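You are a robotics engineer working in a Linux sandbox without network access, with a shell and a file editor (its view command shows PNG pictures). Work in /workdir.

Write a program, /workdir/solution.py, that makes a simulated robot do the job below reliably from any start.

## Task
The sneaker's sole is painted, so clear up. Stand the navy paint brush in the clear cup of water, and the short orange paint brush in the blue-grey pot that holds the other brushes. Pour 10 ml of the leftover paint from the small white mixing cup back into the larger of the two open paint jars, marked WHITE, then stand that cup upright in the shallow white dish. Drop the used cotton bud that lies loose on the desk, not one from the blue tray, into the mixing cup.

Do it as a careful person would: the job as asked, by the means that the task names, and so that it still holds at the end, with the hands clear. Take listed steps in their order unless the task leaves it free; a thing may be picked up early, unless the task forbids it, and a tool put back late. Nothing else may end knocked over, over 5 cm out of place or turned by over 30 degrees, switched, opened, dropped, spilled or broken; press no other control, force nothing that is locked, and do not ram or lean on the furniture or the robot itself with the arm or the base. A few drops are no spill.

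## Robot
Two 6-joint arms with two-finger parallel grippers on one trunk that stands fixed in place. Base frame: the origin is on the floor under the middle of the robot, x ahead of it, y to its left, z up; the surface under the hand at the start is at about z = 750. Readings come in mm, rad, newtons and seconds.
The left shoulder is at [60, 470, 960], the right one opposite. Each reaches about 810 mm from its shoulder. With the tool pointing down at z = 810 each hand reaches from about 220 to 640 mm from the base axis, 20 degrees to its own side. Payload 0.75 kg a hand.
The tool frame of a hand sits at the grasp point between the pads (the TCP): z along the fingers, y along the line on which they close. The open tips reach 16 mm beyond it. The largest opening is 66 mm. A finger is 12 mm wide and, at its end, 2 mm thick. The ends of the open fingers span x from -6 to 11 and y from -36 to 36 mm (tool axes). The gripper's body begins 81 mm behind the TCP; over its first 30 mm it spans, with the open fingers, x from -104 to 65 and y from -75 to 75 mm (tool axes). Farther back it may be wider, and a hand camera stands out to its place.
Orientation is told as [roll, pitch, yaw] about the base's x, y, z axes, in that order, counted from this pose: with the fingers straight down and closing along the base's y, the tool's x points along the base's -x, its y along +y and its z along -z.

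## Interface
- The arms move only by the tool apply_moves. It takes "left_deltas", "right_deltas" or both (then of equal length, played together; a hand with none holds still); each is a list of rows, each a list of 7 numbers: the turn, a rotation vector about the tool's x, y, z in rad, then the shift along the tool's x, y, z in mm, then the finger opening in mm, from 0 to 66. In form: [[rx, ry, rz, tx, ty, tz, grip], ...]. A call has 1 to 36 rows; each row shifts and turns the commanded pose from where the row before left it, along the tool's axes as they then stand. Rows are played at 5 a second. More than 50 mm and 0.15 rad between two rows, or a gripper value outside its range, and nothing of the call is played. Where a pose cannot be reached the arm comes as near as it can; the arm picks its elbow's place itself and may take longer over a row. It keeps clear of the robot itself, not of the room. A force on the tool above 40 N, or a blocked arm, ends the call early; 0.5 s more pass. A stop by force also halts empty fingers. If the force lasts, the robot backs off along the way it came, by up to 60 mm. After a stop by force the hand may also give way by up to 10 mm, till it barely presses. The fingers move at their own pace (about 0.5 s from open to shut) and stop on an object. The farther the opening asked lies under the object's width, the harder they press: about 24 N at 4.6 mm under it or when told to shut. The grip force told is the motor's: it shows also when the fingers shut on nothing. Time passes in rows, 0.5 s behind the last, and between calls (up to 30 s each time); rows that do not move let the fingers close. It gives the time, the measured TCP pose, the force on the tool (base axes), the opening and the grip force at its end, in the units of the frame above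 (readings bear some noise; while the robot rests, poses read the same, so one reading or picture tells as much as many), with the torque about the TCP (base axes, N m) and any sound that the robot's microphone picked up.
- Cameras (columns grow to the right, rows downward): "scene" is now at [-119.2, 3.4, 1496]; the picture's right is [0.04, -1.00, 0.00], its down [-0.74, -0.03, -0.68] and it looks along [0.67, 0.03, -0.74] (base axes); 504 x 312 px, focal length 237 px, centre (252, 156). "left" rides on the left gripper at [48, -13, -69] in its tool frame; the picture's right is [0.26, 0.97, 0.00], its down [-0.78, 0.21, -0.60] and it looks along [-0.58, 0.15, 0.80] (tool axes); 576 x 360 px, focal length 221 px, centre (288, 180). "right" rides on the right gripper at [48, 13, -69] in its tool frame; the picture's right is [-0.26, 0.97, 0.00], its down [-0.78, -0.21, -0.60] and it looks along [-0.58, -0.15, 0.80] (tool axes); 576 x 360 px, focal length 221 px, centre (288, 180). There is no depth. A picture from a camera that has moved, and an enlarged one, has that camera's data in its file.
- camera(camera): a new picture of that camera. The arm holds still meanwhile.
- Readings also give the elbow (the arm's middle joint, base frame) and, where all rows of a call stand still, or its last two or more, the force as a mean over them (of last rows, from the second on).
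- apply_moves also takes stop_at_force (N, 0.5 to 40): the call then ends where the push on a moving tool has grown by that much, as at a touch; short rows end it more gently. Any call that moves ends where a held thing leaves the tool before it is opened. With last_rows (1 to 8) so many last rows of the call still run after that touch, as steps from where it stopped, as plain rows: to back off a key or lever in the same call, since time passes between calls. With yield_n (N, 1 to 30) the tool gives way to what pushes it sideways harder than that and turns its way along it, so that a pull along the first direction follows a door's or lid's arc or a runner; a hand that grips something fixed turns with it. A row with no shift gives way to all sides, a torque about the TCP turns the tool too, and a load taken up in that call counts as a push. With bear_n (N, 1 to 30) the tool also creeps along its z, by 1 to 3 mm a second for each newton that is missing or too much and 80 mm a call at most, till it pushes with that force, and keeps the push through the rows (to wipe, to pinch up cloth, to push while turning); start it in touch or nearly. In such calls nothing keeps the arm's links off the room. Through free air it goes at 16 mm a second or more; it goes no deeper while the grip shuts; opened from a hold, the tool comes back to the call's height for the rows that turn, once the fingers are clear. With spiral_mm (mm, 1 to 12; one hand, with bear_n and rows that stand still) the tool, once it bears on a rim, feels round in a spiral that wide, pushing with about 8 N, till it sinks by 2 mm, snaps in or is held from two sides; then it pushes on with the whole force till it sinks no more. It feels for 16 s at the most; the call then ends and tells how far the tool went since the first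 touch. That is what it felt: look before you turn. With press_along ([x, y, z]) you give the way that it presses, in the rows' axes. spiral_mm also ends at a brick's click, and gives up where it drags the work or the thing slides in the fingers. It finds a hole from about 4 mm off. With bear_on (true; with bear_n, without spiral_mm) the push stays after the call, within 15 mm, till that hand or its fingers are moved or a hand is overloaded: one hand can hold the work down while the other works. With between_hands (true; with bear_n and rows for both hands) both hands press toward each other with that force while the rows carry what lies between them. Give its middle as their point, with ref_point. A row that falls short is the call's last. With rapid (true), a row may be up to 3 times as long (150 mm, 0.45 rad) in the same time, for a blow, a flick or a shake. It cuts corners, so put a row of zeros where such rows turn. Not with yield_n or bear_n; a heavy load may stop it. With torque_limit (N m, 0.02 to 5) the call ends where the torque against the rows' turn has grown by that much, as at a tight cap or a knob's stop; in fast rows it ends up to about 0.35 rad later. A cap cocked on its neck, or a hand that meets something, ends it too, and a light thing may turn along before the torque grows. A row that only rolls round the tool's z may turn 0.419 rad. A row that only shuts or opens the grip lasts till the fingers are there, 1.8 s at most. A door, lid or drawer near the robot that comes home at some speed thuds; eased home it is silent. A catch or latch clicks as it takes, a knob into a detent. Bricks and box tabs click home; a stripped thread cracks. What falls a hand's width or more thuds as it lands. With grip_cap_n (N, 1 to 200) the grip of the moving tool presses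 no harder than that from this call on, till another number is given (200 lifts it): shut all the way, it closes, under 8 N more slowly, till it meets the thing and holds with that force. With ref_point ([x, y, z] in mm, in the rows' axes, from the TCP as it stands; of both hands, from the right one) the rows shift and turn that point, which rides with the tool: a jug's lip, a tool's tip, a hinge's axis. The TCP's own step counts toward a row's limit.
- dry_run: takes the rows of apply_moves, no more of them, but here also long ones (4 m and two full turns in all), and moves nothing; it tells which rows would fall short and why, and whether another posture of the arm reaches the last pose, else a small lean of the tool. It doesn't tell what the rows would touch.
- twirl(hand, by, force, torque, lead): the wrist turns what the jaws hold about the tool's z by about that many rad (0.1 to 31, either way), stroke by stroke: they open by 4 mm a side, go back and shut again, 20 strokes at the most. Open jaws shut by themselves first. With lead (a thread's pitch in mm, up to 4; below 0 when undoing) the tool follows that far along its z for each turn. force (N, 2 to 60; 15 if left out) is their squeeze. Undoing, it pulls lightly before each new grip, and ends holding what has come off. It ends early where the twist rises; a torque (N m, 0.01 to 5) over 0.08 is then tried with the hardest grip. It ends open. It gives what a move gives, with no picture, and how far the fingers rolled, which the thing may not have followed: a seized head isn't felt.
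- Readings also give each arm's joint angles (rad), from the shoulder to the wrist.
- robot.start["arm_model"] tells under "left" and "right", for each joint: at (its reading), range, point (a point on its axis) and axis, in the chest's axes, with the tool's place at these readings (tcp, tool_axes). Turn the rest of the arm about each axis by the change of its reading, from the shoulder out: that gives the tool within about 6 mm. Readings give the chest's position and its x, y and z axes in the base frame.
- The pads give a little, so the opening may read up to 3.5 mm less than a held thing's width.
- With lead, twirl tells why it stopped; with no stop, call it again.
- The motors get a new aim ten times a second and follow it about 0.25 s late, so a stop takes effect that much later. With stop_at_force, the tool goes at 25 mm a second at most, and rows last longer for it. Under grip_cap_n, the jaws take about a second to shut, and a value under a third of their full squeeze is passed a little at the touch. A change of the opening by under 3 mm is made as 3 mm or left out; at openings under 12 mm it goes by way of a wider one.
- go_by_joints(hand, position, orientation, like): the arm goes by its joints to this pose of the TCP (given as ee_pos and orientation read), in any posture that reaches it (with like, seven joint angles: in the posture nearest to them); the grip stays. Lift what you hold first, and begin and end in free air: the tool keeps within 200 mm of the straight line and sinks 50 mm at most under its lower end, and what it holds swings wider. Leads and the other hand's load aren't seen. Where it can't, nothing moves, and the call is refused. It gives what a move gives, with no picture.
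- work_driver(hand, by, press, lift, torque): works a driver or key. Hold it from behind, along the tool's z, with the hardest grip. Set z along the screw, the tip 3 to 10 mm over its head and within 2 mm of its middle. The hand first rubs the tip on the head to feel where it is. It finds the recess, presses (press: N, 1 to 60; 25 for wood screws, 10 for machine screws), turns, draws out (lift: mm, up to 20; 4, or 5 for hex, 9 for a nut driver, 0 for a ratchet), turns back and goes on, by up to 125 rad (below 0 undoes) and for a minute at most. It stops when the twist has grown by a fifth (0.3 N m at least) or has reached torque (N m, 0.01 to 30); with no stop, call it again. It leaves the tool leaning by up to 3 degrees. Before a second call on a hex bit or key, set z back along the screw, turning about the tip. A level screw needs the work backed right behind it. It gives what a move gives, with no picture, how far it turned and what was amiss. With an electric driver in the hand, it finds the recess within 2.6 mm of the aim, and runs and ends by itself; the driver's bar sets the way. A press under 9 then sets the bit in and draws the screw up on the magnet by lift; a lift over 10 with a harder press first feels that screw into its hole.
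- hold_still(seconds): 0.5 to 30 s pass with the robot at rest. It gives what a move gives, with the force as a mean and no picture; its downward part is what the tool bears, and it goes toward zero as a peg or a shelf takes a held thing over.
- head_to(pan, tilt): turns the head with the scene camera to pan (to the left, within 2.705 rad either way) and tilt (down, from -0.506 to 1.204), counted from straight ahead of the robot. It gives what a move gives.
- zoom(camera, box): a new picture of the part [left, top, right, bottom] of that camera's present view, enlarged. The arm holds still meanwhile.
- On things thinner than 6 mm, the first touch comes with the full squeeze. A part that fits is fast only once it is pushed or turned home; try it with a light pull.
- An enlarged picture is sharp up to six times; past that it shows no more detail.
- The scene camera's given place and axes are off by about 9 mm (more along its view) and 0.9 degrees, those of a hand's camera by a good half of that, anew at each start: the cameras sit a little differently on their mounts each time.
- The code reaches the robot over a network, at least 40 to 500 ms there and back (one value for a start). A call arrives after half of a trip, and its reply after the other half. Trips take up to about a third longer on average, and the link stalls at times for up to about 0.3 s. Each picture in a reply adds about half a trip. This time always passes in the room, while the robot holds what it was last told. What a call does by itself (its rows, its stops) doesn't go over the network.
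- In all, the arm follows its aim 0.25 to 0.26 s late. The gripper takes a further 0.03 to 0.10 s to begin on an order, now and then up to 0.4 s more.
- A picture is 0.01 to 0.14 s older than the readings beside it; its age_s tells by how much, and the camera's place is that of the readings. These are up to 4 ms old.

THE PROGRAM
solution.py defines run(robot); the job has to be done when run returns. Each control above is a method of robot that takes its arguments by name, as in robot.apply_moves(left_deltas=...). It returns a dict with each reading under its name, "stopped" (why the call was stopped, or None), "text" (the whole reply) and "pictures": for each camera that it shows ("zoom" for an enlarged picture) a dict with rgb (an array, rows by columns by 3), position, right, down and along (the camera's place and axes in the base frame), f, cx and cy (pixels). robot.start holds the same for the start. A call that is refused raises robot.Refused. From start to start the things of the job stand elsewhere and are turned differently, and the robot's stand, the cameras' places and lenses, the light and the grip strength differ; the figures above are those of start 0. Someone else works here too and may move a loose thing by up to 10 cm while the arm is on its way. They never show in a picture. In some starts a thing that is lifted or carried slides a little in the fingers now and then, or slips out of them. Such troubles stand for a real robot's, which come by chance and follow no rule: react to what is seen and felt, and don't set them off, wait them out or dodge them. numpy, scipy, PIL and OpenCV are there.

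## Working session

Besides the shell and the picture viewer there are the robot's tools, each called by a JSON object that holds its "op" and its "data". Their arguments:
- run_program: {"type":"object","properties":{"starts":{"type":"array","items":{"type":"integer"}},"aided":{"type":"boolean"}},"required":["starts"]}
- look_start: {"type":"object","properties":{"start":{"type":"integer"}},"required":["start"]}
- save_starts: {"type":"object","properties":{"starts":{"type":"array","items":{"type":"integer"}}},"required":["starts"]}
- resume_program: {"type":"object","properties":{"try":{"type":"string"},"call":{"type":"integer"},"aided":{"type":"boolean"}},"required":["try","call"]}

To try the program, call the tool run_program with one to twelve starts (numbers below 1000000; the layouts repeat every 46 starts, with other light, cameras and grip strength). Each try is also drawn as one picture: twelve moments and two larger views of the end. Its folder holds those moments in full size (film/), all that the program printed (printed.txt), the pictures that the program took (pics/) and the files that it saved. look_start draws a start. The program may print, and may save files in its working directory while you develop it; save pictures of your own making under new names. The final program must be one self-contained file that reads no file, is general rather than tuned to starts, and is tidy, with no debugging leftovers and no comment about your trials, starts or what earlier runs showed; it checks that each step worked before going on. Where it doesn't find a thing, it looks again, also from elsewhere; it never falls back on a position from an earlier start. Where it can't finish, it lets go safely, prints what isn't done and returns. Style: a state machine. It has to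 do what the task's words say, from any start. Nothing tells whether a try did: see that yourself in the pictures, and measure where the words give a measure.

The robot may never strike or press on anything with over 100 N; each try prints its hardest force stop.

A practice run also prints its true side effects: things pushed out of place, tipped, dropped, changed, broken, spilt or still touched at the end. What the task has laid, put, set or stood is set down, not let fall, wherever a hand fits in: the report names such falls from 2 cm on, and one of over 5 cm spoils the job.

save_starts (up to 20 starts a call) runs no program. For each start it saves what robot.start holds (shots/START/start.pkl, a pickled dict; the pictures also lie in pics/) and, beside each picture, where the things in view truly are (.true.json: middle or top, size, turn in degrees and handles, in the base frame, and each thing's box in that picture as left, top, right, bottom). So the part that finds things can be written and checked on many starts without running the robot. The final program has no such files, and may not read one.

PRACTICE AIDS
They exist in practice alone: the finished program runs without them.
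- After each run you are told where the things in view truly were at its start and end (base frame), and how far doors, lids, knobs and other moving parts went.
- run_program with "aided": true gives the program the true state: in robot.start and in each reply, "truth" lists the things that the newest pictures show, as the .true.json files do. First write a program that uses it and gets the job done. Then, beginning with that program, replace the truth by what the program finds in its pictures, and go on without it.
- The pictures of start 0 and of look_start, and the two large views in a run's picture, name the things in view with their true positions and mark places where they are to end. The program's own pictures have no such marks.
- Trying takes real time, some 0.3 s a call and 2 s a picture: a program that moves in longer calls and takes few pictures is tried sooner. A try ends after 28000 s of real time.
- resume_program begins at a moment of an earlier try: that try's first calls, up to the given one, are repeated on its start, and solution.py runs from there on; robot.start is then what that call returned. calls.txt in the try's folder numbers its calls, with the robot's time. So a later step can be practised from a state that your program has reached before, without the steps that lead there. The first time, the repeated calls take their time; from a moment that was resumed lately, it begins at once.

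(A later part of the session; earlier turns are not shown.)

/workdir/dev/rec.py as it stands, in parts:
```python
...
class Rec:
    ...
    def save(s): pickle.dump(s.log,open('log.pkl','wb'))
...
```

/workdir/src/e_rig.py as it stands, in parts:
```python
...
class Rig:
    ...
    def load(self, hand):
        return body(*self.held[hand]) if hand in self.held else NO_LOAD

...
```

{"op": "run_program", "data": {"starts": [70,71,72,73,74,75]}}

```text
start 70: the program ran to its end; ended at 501 s after 328 calls; force stops 0; side effects: none; picture: runs/031_start70/film.png
truly, at the start (base frame, mm): navy paint brush middle [313.0, -309.0, 753.0], turned -134.0 degrees; rinsing cup middle [472.0, -175.0, 793.0], turned -4.0 degrees; short orange paint brush middle [377.0, -90.0, 753.0], turned 119.0 degrees; brush pot middle [505.0, -325.0, 800.0], turned 180.0 degrees; mixing cup middle [364.0, 37.0, 773.0], turned -36.0 degrees; white paint jar middle [408.0, 173.0, 771.0], turned 85.0 degrees; white paint dish middle [353.0, 269.0, 764.0], turned -179.0 degrees; cotton bud middle [517.0, -11.0, 752.0], turned -15.0 degrees; red paint brush middle [484.0, -332.0, 838.0], turned 179.0 degrees; yellow paint brush middle [484.0, -319.0, 837.0], turned -178.0 degrees; yellow jar cap middle [484.0, 246.0, 789.0], turned -90.0 degrees; yellow paint jar middle [484.0, 246.0, 771.0], turned -90.0 degrees; wax dauber middle [492.0, -242.0, 785.0], turned 180.0 degrees; folded cleaning cloth middle [555.0, 110.0, 753.0], its own corners [[617.0, 180.0, 751.0], [610.0, 180.0, 753.0], [611.0, 176.0, 754.0], [615.0, 173.0, 756.0]], 27% lying open; red jar cap middle [547.0, 266.0, 789.0], turned -90.0 degrees; black jar cap middle [486.0, 322.0, 789.0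], turned -90.0 degrees
truly, at the end (base frame, mm): navy paint brush middle [443.0, -166.0, 842.0], turned -19.0 degrees; rinsing cup middle [472.0, -175.0, 793.0], turned -4.0 degrees; short orange paint brush middle [519.0, -328.0, 821.0], turned 37.0 degrees; brush pot middle [505.0, -325.0, 800.0], turned 180.0 degrees; mixing cup middle [350.0, 271.0, 780.0], turned -120.0 degrees; white paint jar middle [408.0, 173.0, 771.0], turned 85.0 degrees; white paint dish middle [353.0, 269.0, 764.0], turned -179.0 degrees; cotton bud middle [355.0, 289.0, 799.0], turned -104.0 degrees; black jar cap middle [486.0, 322.0, 789.0], turned -90.0 degrees; sponge middle [520.0, 530.0, 766.0]; small spray bottle middle [530.0, 670.0, 862.0], turned -150.0 degrees; black paint jar middle [486.0, 322.0, 771.0], turned -90.0 degrees; yellow jar cap middle [484.0, 246.0, 789.0], turned -90.0 degrees; wax dauber middle [492.0, -242.0, 785.0], turned 180.0 degrees; yellow paint jar middle [484.0, 246.0, 771.0], turned -90.0 degrees; red jar cap middle [547.0, 266.0, 789.0], turned -90.0 degrees
truly, parts that move: right desk drawer slides from 0 (shut) to 220 (open) mm: 0 at the start, 0 to 0 on the way, 0 at the end; small spray bottle trigger turns from 0 (shut) to 20 (open) degrees: -0 at the start, -0 to -0 on the way, -0 at the end
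by its level the jar has got 10.7 ml

start 71: the program ran to its end; ended at 436 s after 301 calls; force stops 0; side effects: none; picture: runs/031_start71/film.png
truly, at the start (base frame, mm): navy paint brush middle [327.0, -90.0, 753.0], turned -64.0 degrees; rinsing cup middle [526.0, 67.0, 793.0], turned 3.0 degrees; short orange paint brush middle [337.0, 53.0, 753.0], turned 165.0 degrees; brush pot middle [555.0, -175.0, 800.0], turned 180.0 degrees; mixing cup middle [340.0, 170.0, 773.0], turned 154.0 degrees; white paint jar middle [419.0, 218.0, 771.0], turned 1.0 degrees; white paint dish middle [347.0, 305.0, 764.0], turned 112.0 degrees; red paint brush middle [535.0, -182.0, 838.0], turned 179.0 degrees; yellow paint brush middle [534.0, -169.0, 837.0], turned -178.0 degrees; wax dauber middle [542.0, -92.0, 785.0], turned 180.0 degrees; yellow jar cap middle [534.0, 396.0, 789.0], turned -90.0 degrees; yellow paint jar middle [534.0, 396.0, 771.0], turned -90.0 degrees; black jar cap middle [536.0, 472.0, 789.0], turned -90.0 degrees
truly, at the end (base frame, mm): navy paint brush middle [513.0, 39.0, 842.0], turned 64.0 degrees; rinsing cup middle [526.0, 67.0, 793.0], turned 3.0 degrees; short orange paint brush middle [571.0, -171.0, 822.0], turned 68.0 degrees; brush pot middle [555.0, -175.0, 800.0], turned 180.0 degrees; mixing cup middle [346.0, 304.0, 780.0], turned -144.0 degrees; white paint jar middle [419.0, 218.0, 771.0], turned 1.0 degrees; white paint dish middle [347.0, 305.0, 764.0], turned 112.0 degrees; cotton bud middle [338.0, 310.0, 792.0], turned 135.0 degrees; black jar cap middle [536.0, 472.0, 789.0], turned -90.0 degrees; yellow jar cap middle [534.0, 396.0, 789.0], turned -90.0 degrees; black paint jar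 middle [536.0, 472.0, 771.0], turned -90.0 degrees; yellow paint jar middle [534.0, 396.0, 771.0], turned -90.0 degrees; kitchen scale tare button middle [554.0, -555.0, 769.0], slid to -0.0 (shut 0.0, open 2.0); red jar cap middle [597.0, 416.0, 789.0], turned -90.0 degrees; red paint jar middle [597.0, 416.0, 771.0], turned -90.0 degrees; right desk drawer middle [359.0, -385.0, 633.0], slid to 0.0 (shut 0.0, open 220.0)
truly, parts that move: right desk drawer slides from 0 (shut) to 220 (open) mm: 0 at the start, 0 to 0 on the way, 0 at the end; kitchen scale tare button slides from 0 (shut) to 2 (open) mm: -0 at the start, -0 to -0 on the way, -0 at the end; middle desk drawer slides from 0 (shut) to 220 (open) mm: 0 at the start, 0 to 0 on the way, 0 at the end
trouble: the navy brush does not show where it was expected
by its level the jar has got 9.9 ml

start 72: the program ran to its end; ended at 505 s after 336 calls; force stops 0; side effects: none; picture: runs/031_start72/film.png
truly, at the start (base frame, mm): navy paint brush middle [333.0, -220.0, 753.0], turned -46.0 degrees; rinsing cup middle [455.0, -50.0, 793.0], turned -30.0 degrees; short orange paint brush middle [255.0, -77.0, 753.0], turned -149.0 degrees; brush pot middle [505.0, -225.0, 800.0], turned 180.0 degrees; mixing cup middle [257.0, 192.0, 773.0], turned -136.0 degrees; white paint jar middle [450.0, 254.0, 771.0], turned 125.0 degrees; white paint dish middle [353.0, 157.0, 764.0], turned -5.0 degrees; cotton bud middle [520.0, 60.0, 752.0], turned 132.0 degrees; red paint brush middle [485.0, -232.0, 838.0], turned 179.0 degrees; yellow paint brush middle [484.0, -219.0, 837.0], turned -178.0 degrees; wax dauber middle [492.0, -142.0, 785.0], turned 180.0 degrees; yellow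 jar cap middle [484.0, 346.0, 789.0], turned -90.0 degrees; folded cleaning cloth middle [555.0, 210.0, 753.0], its own corners [[617.0, 280.0, 751.0], [610.0, 280.0, 753.0], [611.0, 276.0, 754.0], [615.0, 273.0, 756.0]], 27% lying open; yellow paint jar middle [484.0, 346.0, 771.0], turned -90.0 degrees; red jar cap middle [547.0, 366.0, 789.0], turned -90.0 degrees; open wax tin middle [590.0, -195.0, 760.0], turned 180.0 degrees
truly, at the end (base frame, mm): navy paint brush middle [424.0, -46.0, 842.0], turned -8.0 degrees; rinsing cup middle [455.0, -50.0, 793.0], turned -30.0 degrees; brush pot middle [505.0, -225.0, 800.0], turned 180.0 degrees; mixing cup middle [352.0, 157.0, 780.0], turned -78.0 degrees; white paint jar middle [450.0, 254.0, 771.0], turned 125.0 degrees; white paint dish middle [353.0, 157.0, 764.0], turned -5.0 degrees; cotton bud middle [354.0, 149.0, 792.0], turned -78.0 degrees; black jar cap middle [486.0, 422.0, 789.0], turned -90.0 degrees; yellow jar cap middle [484.0, 346.0, 789.0], turned -90.0 degrees; black paint jar middle [486.0, 422.0, 771.0], turned -90.0 degrees; yellow paint jar middle [484.0, 346.0, 771.0], turned -90.0 degrees; kitchen scale tare button middle [504.0, -605.0, 769.0], slid to -0.0 (shut 0.0, open 2.0); red jar cap middle [547.0, 366.0, 789.0], turned -90.0 degrees; yellow paint brush middle [484.0, -219.0, 837.0], turned -178.0 degrees; red paint jar middle [547.0, 366.0, 771.0], turned -90.0 degrees; sponge middle [520.0, 630.0, 766.0]
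truly, parts that move: kitchen scale tare button slides from 0 (shut) to 2 (open) mm: -0 at the start, -0 to -0 on the way, -0 at the end; middle desk drawer slides from 0 (shut) to 220 (open) mm: 0 at the start, 0 to 0 on the way, 0 at the end
by its level the jar has got 10.3 ml

start 73: the program ran to its end; ended at 522 s after 323 calls; force stops 0; side effects: none; picture: runs/031_start73/film.png
truly, at the start (base frame, mm): navy paint brush middle [301.0, -298.0, 753.0], turned 129.0 degrees; rinsing cup middle [408.0, -65.0, 793.0], turned 117.0 degrees; short orange paint brush middle [302.0, 20.0, 753.0], turned -169.0 degrees; brush pot middle [455.0, -225.0, 800.0], turned 180.0 degrees; mixing cup middle [287.0, 138.0, 773.0], turned -86.0 degrees; white paint jar middle [360.0, 266.0, 771.0], turned -139.0 degrees; white paint dish middle [298.0, 421.0, 764.0], turned -36.0 degrees; cotton bud middle [432.0, 95.0, 752.0], turned 71.0 degrees; red paint brush middle [435.0, -232.0, 838.0], turned 179.0 degrees; yellow paint brush middle [434.0, -219.0, 837.0], turned -178.0 degrees; wax dauber middle [442.0, -142.0, 785.0], turned -180.0 degrees; open wax tin middle [540.0, -195.0, 760.0], turned 180.0 degrees; yellow jar cap middle [434.0, 346.0, 789.0], turned -90.0 degrees; brown sneaker middle [580.0, -335.0, 801.0], turned -176.0 degrees; grey insole middle [632.0, -77.0, 752.0], turned 3.0 degrees; yellow paint jar middle [434.0, 346.0, 771.0], turned -90.0 degrees
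truly, at the end (base frame, mm): rinsing cup middle [408.0, -65.0, 793.0], turned 117.0 degrees; short orange paint brush middle [472.0, -224.0, 822.0], turned 59.0 degrees; brush pot middle [455.0, -225.0, 800.0], turned 180.0 degrees; mixing cup middle [286.0, 474.0, 780.0], turned 139.0 degrees; white paint jar middle [360.0, 266.0, 771.0], turned -139.0 degrees; white paint dish middle [286.0, 474.0, 764.0], turned -36.0 degrees; cotton bud middle [277.0, 487.0, 796.0], turned 121.0 degrees; black jar cap middle [436.0, 422.0, 789.0], turned -90.0 degrees; yellow jar cap middle [434.0, 346.0, 789.0], turned -90.0 degrees; black paint jar middle [436.0, 422.0, 771.0], turned -90.0 degrees; red paint brush middle [434.0, -231.0, 837.0], turned 179.0 degrees; yellow paint jar middle [434.0, 346.0, 771.0], turned -90.0 degrees; red jar cap middle [497.0, 366.0, 789.0], turned -90.0 degrees; kitchen scale tare button middle [454.0, -605.0, 769.0], slid to -0.0 (shut 0.0, open 2.0); yellow paint brush middle [434.0, -219.0, 837.0], turned -178.0 degrees; red paint jar middle [497.0, 366.0, 771.0], turned -90.0 degrees
truly, parts that move: kitchen scale tare button slides from 0 (shut) to 2 (open) mm: -0 at the start, -0 to -0 on the way, -0 at the end
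by its level the jar has got 9.8 ml

start 74: the program ran to its end; ended at 492 s after 300 calls; force stops 0; side effects: none; picture: runs/031_start74/film.png
truly, at the start (base frame, mm): navy paint brush middle [351.0, -165.0, 753.0], turned -164.0 degrees; rinsing cup middle [569.0, 9.0, 793.0], turned -2.0 degrees; short orange paint brush middle [341.0, -85.0, 753.0], turned 174.0 degrees; brush pot middle [505.0, -225.0, 800.0], turned 180.0 degrees; mixing cup middle [431.0, -13.0, 773.0], turned -141.0 degrees; white paint jar middle [398.0, 249.0, 771.0], turned -154.0 degrees; white paint dish middle [237.0, 188.0, 764.0], turned 178.0 degrees; cotton bud middle [487.0, 62.0, 752.0], turned -151.0 degrees; red paint brush middle [485.0, -232.0, 838.0], turned 179.0 degrees; yellow paint brush middle [484.0, -219.0, 837.0], turned -178.0 degrees; wax dauber middle [492.0, -142.0, 785.0], turned 180.0 degrees; yellow jar cap middle [484.0, 346.0, 789.0], turned -90.0 degrees; middle desk drawer middle [309.0, 125.0, 633.0], slid to 0.0 (shut 0.0, open 220.0); folded cleaning cloth middle [555.0, 210.0, 753.0], its own corners [[617.0, 280.0, 751.0], [610.0, 280.0, 753.0], [611.0, 276.0, 754.0], [615.0, 273.0, 756.0]], 27% lying open; yellow paint jar middle [484.0, 346.0, 771.0], turned -90.0 degrees
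truly, at the end (base frame, mm): navy paint brush middle [599.0, -2.0, 844.0], turned 163.0 degrees; rinsing cup middle [569.0, 9.0, 793.0], turned -2.0 degrees; short orange paint brush middle [521.0, -225.0, 821.0], turned 53.0 degrees; brush pot middle [505.0, -225.0, 800.0], turned 180.0 degrees; mixing cup middle [237.0, 190.0, 780.0], turned 176.0 degrees; white paint jar middle [398.0, 249.0, 771.0], turned -154.0 degrees; white paint dish middle [237.0, 188.0, 764.0], turned 178.0 degrees; cotton bud middle [225.0, 204.0, 799.0], turned 134.0 degrees; black jar cap middle [486.0, 422.0, 789.0], turned -90.0 degrees; yellow jar cap middle [484.0, 346.0, 789.0], turned -90.0 degrees; black paint jar middle [486.0, 422.0, 771.0], turned -90.0 degrees; yellow paint jar middle [484.0, 346.0, 771.0], turned -90.0 degrees; red paint brush middle [484.0, -230.0, 837.0], turned 179.0 degrees; kitchen scale tare button middle [504.0, -605.0, 769.0], slid to -0.0 (shut 0.0, open 2.0); red jar cap middle [547.0, 366.0, 789.0], turned -90.0 degrees; yellow paint brush middle [484.0, -219.0, 837.0], turned -178.0 degrees
truly, parts that move: middle desk drawer slides from 0 (shut) to 220 (open) mm: 0 at the start, 0 to 0 on the way, 0 at the end; kitchen scale tare button slides from 0 (shut) to 2 (open) mm: -0 at the start, -0 to -0 on the way, -0 at the end
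by its level the jar has got 10.6 ml

start 75: the program ran to its end; ended at 487 s after 334 calls; force stops 0; side effects: none; picture: runs/031_start75/film.png
truly, at the start (base frame, mm): navy paint brush middle [272.0, -350.0, 753.0], turned 151.0 degrees; rinsing cup middle [496.0, -163.0, 793.0], turned 180.0 degrees; short orange paint brush middle [374.0, -154.0, 753.0], turned 33.0 degrees; brush pot middle [505.0, -325.0, 800.0], turned 180.0 degrees; mixing cup middle [416.0, -35.0, 773.0], turned -129.0 degrees; white paint jar middle [338.0, 81.0, 771.0], turned 175.0 degrees; white paint dish middle [345.0, 327.0, 764.0], turned -47.0 degrees; cotton bud middle [503.0, -77.0, 752.0], turned 96.0 degrees; red paint brush middle [485.0, -332.0, 838.0], turned 179.0 degrees; yellow paint brush middle [484.0, -319.0, 837.0], turned -178.0 degrees; wax dauber middle [492.0, -242.0, 785.0], turned -180.0 degrees; yellow jar cap middle [484.0, 246.0, 789.0], turned -90.0 degrees; folded cleaning cloth middle [555.0, 110.0, 753.0], its own corners [[617.0, 180.0, 751.0], [610.0, 181.0, 753.0], [611.0, 177.0, 754.0], [615.0, 173.0, 756.0]], 27% lying open; yellow paint jar middle [484.0, 246.0, 771.0], turned -90.0 degrees; open wax tin middle [590.0, -295.0, 760.0], turned 180.0 degrees; red jar cap middle [547.0, 266.0, 789.0], turned -90.0 degrees
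truly, at the end (base frame, mm): navy paint brush middle [524.0, -178.0, 842.0], turned 150.0 degrees; rinsing cup middle [496.0, -163.0, 793.0], turned 180.0 degrees; brush pot middle [505.0, -325.0, 800.0], turned 180.0 degrees; mixing cup middle [344.0, 327.0, 780.0], turned -26.0 degrees; white paint jar middle [338.0, 81.0, 771.0], turned 175.0 degrees; white paint dish middle [345.0, 327.0, 764.0], turned -47.0 degrees; cotton bud middle [335.0, 344.0, 800.0], turned 105.0 degrees; black jar cap middle [486.0, 322.0, 789.0], turned -90.0 degrees; sponge middle [520.0, 530.0, 766.0]; small spray bottle middle [530.0, 670.0, 862.0], turned -150.0 degrees; black paint jar middle [486.0, 322.0, 771.0], turned -90.0 degrees; yellow jar cap middle [484.0, 246.0, 789.0], turned -90.0 degrees; wax dauber middle [492.0, -242.0, 785.0], turned -180.0 degrees; yellow paint jar middle [484.0, 246.0, 771.0], turned -90.0 degrees; red jar cap middle [547.0, 266.0, 789.0], turned -90.0 degrees; right desk drawer middle [309.0, -535.0, 633.0], slid to 0.0 (shut 0.0, open 220.0)
truly, parts that move: right desk drawer slides from 0 (shut) to 220 (open) mm: 0 at the start, 0 to 0 on the way, 0 at the end; small spray bottle trigger turns from 0 (shut) to 20 (open) degrees: -0 at the start, -0 to -0 on the way, -0 at the end; middle desk drawer slides from 0 (shut) to 220 (open) mm: 0 at the start, 0 to 0 on the way, 0 at the end
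by its level the jar has got 10.1 ml
```

```bash
cd /workdir && ./py tmp/sheet.py 031_start72 031_start73 031_start75
```

```text
(no output)
```

View /workdir/tmp/a.png

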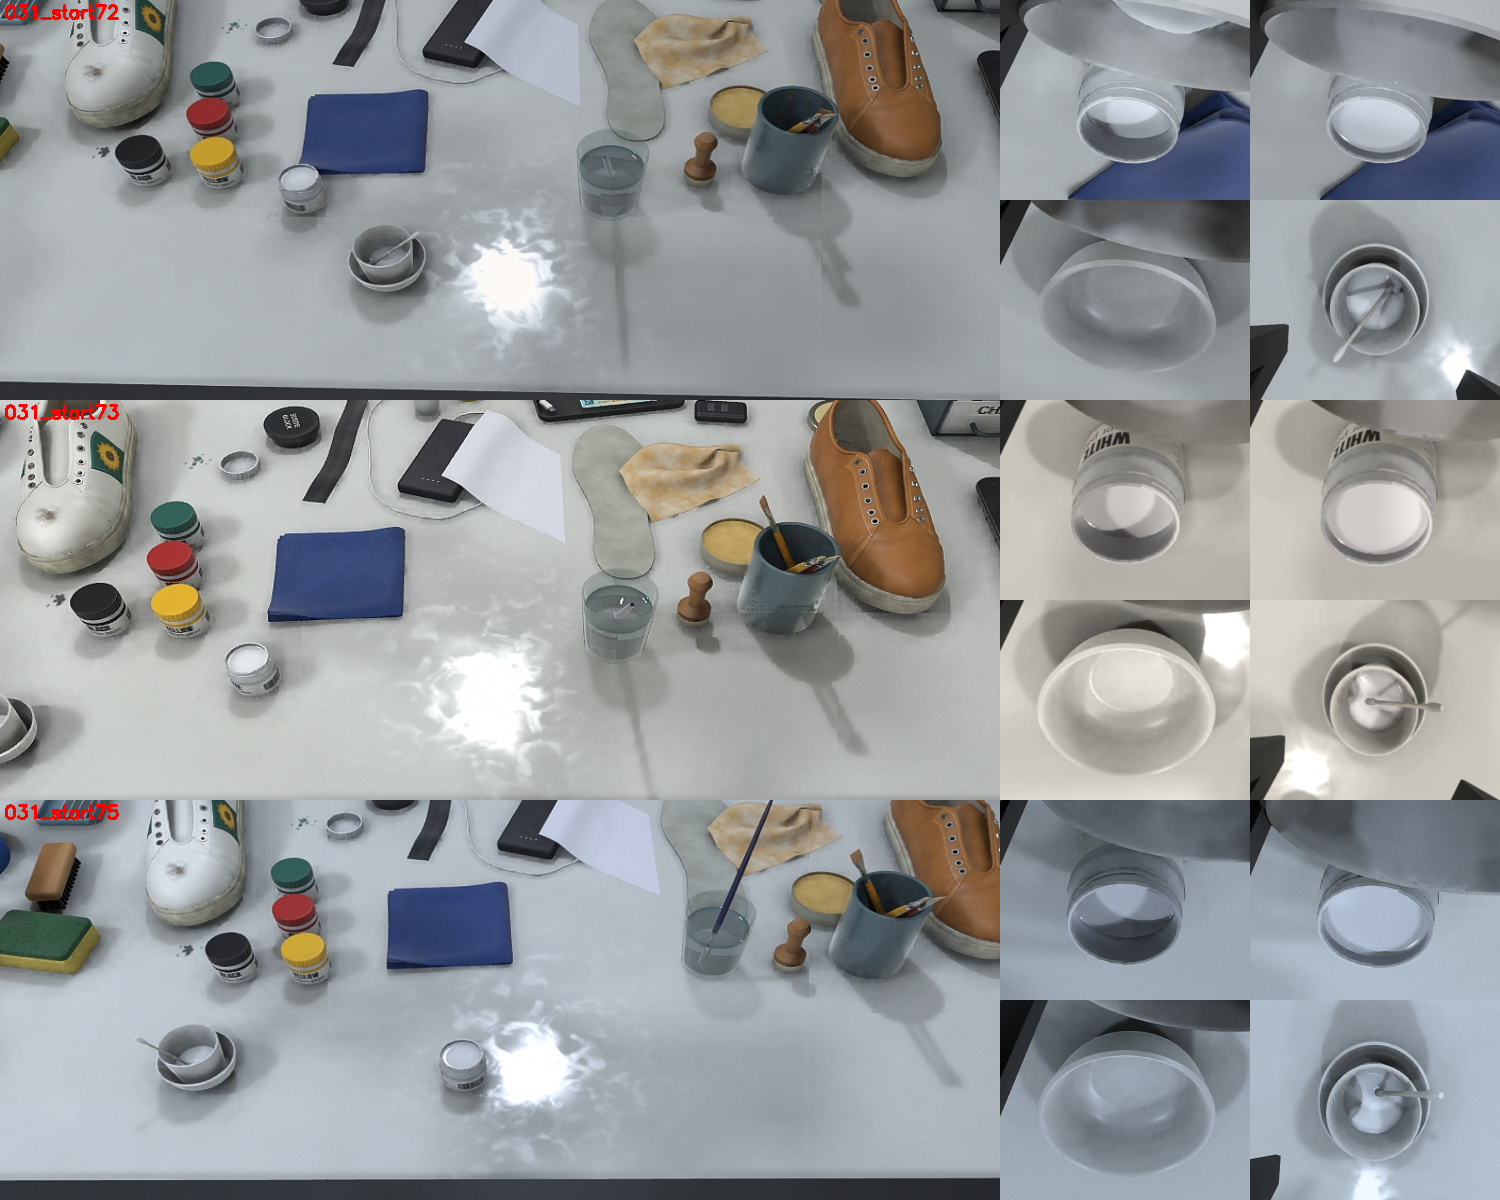

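```bash
cd /workdir && cat tmp/sheet.py; sed -n '118,128p' runs/031_start72/calls.txt | cut -c1-200; ls runs/031_start72/pics | sed -n '100,112p'
```

```text
# end state and jar pictures of tries, from their pics folder alone
import sys,glob,json,numpy as np,cv2
from PIL import Image
rows=[]
for r in sys.argv[1:]:
    P=[(f,json.load(open(f[:-3]+'json'))) for f in sorted(glob.glob(f'runs/{r}/pics/*_zoom.png'),key=lambda f:int(f.split('/')[-1].split('_')[0]))]
    rd=lambda f:np.array(Image.open(f).convert('RGB'))
    T=[]
    for f,j in P[::-1]:
        if j['position'][2]<1300: break
        T.insert(0,(f,j))
    T=T[-8:] if len(T)>=8 and len({j['cx'] for f,j in T})==4 else T[-6:]
    ox,oy=max(j['cx'] for f,j in T),max(j['cy'] for f,j in T); M=np.zeros((1000,2100,3),np.uint8)
    for f,j in T:
        x,y=int(round(ox-j['cx'])),int(round(oy-j['cy'])); M[y:y+312,x:x+504]=rd(f)
    j=T[0][1]; A=np.array([j['right'],j['down'],j['along']])
    pr=lambda p:(lambda l:np.array([ox,oy])+j['f']*l[:2]/l[2])(A@(np.array(p)-j['position']))
    a,b,c=pr([250,470,750]),pr([200,-380,750]),pr([560,0,930])
    m=M[max(int(c[1]),0):int(b[1]),max(int(a[0]),0):int(b[0])]; m=cv2.resize(m,(1000,400),interpolation=cv2.INTER_AREA)
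    def el(j):
        d=np.array([(288-j['cx'])/j['f'],(180-j['cy'])/j['f'],1])@np.array([j['right'],j['down'],j['along']]); return np.degrees(np.arcsin(-d[2]/np.linalg.norm(d)))
    H=[(f,j) for f,j in P if j['position'][2]<1300]; low=[f for f,j in H if el(j)<50.5 and j['position'][2]<1000]
    sq=lambda f:cv2.resize(rd(f)[:,63:513],(250,200),interpolation=cv2.INTER_AREA)
    S=[sq(f) for f in ([low[0],low[-2] if len(low)>1 else low[0]] if low else [H[0][0]]*2)+[low[-1] if low else H[0][0],H[-1][0]]]
    row=np.hstack([m,np.vstack([np.hstack(S[:2]),np.hstack(S[2:])])]); cv2.putText(row,r,(4,18),0,.6,(255,0,0),2); rows.append(row)
Image.fromarray(np.vstack(rows)).save('tmp/a.png')
118 172.0 s apply_moves
119 173.4 s apply_moves
120 175.1 s apply_moves
121 175.9 s apply_moves
122 176.7 s apply_moves
123 177.5 s apply_moves
124 178.3 s apply_moves
125 179.1 s apply_moves
126 179.9 s apply_moves
127 183.1 s apply_moves
128 184.3 s apply_moves
111_zoom.png
115_right.json
115_right.png
116_zoom.json
116_zoom.png
120_right.json
120_right.png
121_zoom.json
121_zoom.png
124_right.json
124_right.png
125_zoom.json
125_zoom.png
```

```bash
cd /workdir && cat > tmp/sheet2.py <<'EOF'
# per try: the hand's zoom at each verification (last one before a head overview), and the jar before/after
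import sys,glob,json,numpy as np,cv2
from PIL import Image
rows=[]
for r in sys.argv[1:]:
    P=[(f,json.load(open(f[:-3]+'json'))) for f in sorted(glob.glob(f'runs/{r}/pics/*.png'),key=lambda f:int(f.split('/')[-1].split('_')[0])) if 'scene' not in f]
    rd=lambda f:np.array(Image.open(f).convert('RGB'))
    head=[j['position'][2]>1300 for f,j in P]
    ends=[i for i in range(len(P)-1) if not head[i] and all(head[i+1:i+7]) and len(head[i+1:i+7])==6 and 'zoom' in P[i][0]]
    def el(j):
        d=np.array([(288-j['cx'])/j['f'],(180-j['cy'])/j['f'],1])@np.array([j['right'],j['down'],j['along']]); return np.degrees(np.arcsin(-d[2]/np.linalg.norm(d)))
    ends=ends[-4:]
    low=[P[i][0] for i in range(ends[1],ends[2]) if not head[i] and 'zoom' in P[i][0] and el(P[i][1])<52]
    F=[P[i][0] for i in ends[:2]]+([low[0],low[max(len(low)-2,0)]] if low else [P[0][0]]*2)+[P[i][0] for i in ends[2:]]
    row=np.hstack([cv2.resize(rd(f)[:,48:528],(240,180),interpolation=cv2.INTER_AREA) for f in F]); cv2.putText(row,r,(4,16),0,.55,(255,0,0),2); rows.append(row)
Image.fromarray(np.vstack(rows)).save('tmp/a.png')
EOF
./py tmp/sheet2.py 031_start7{0,1,2,3,4,5}
```

```text
(no output)
```

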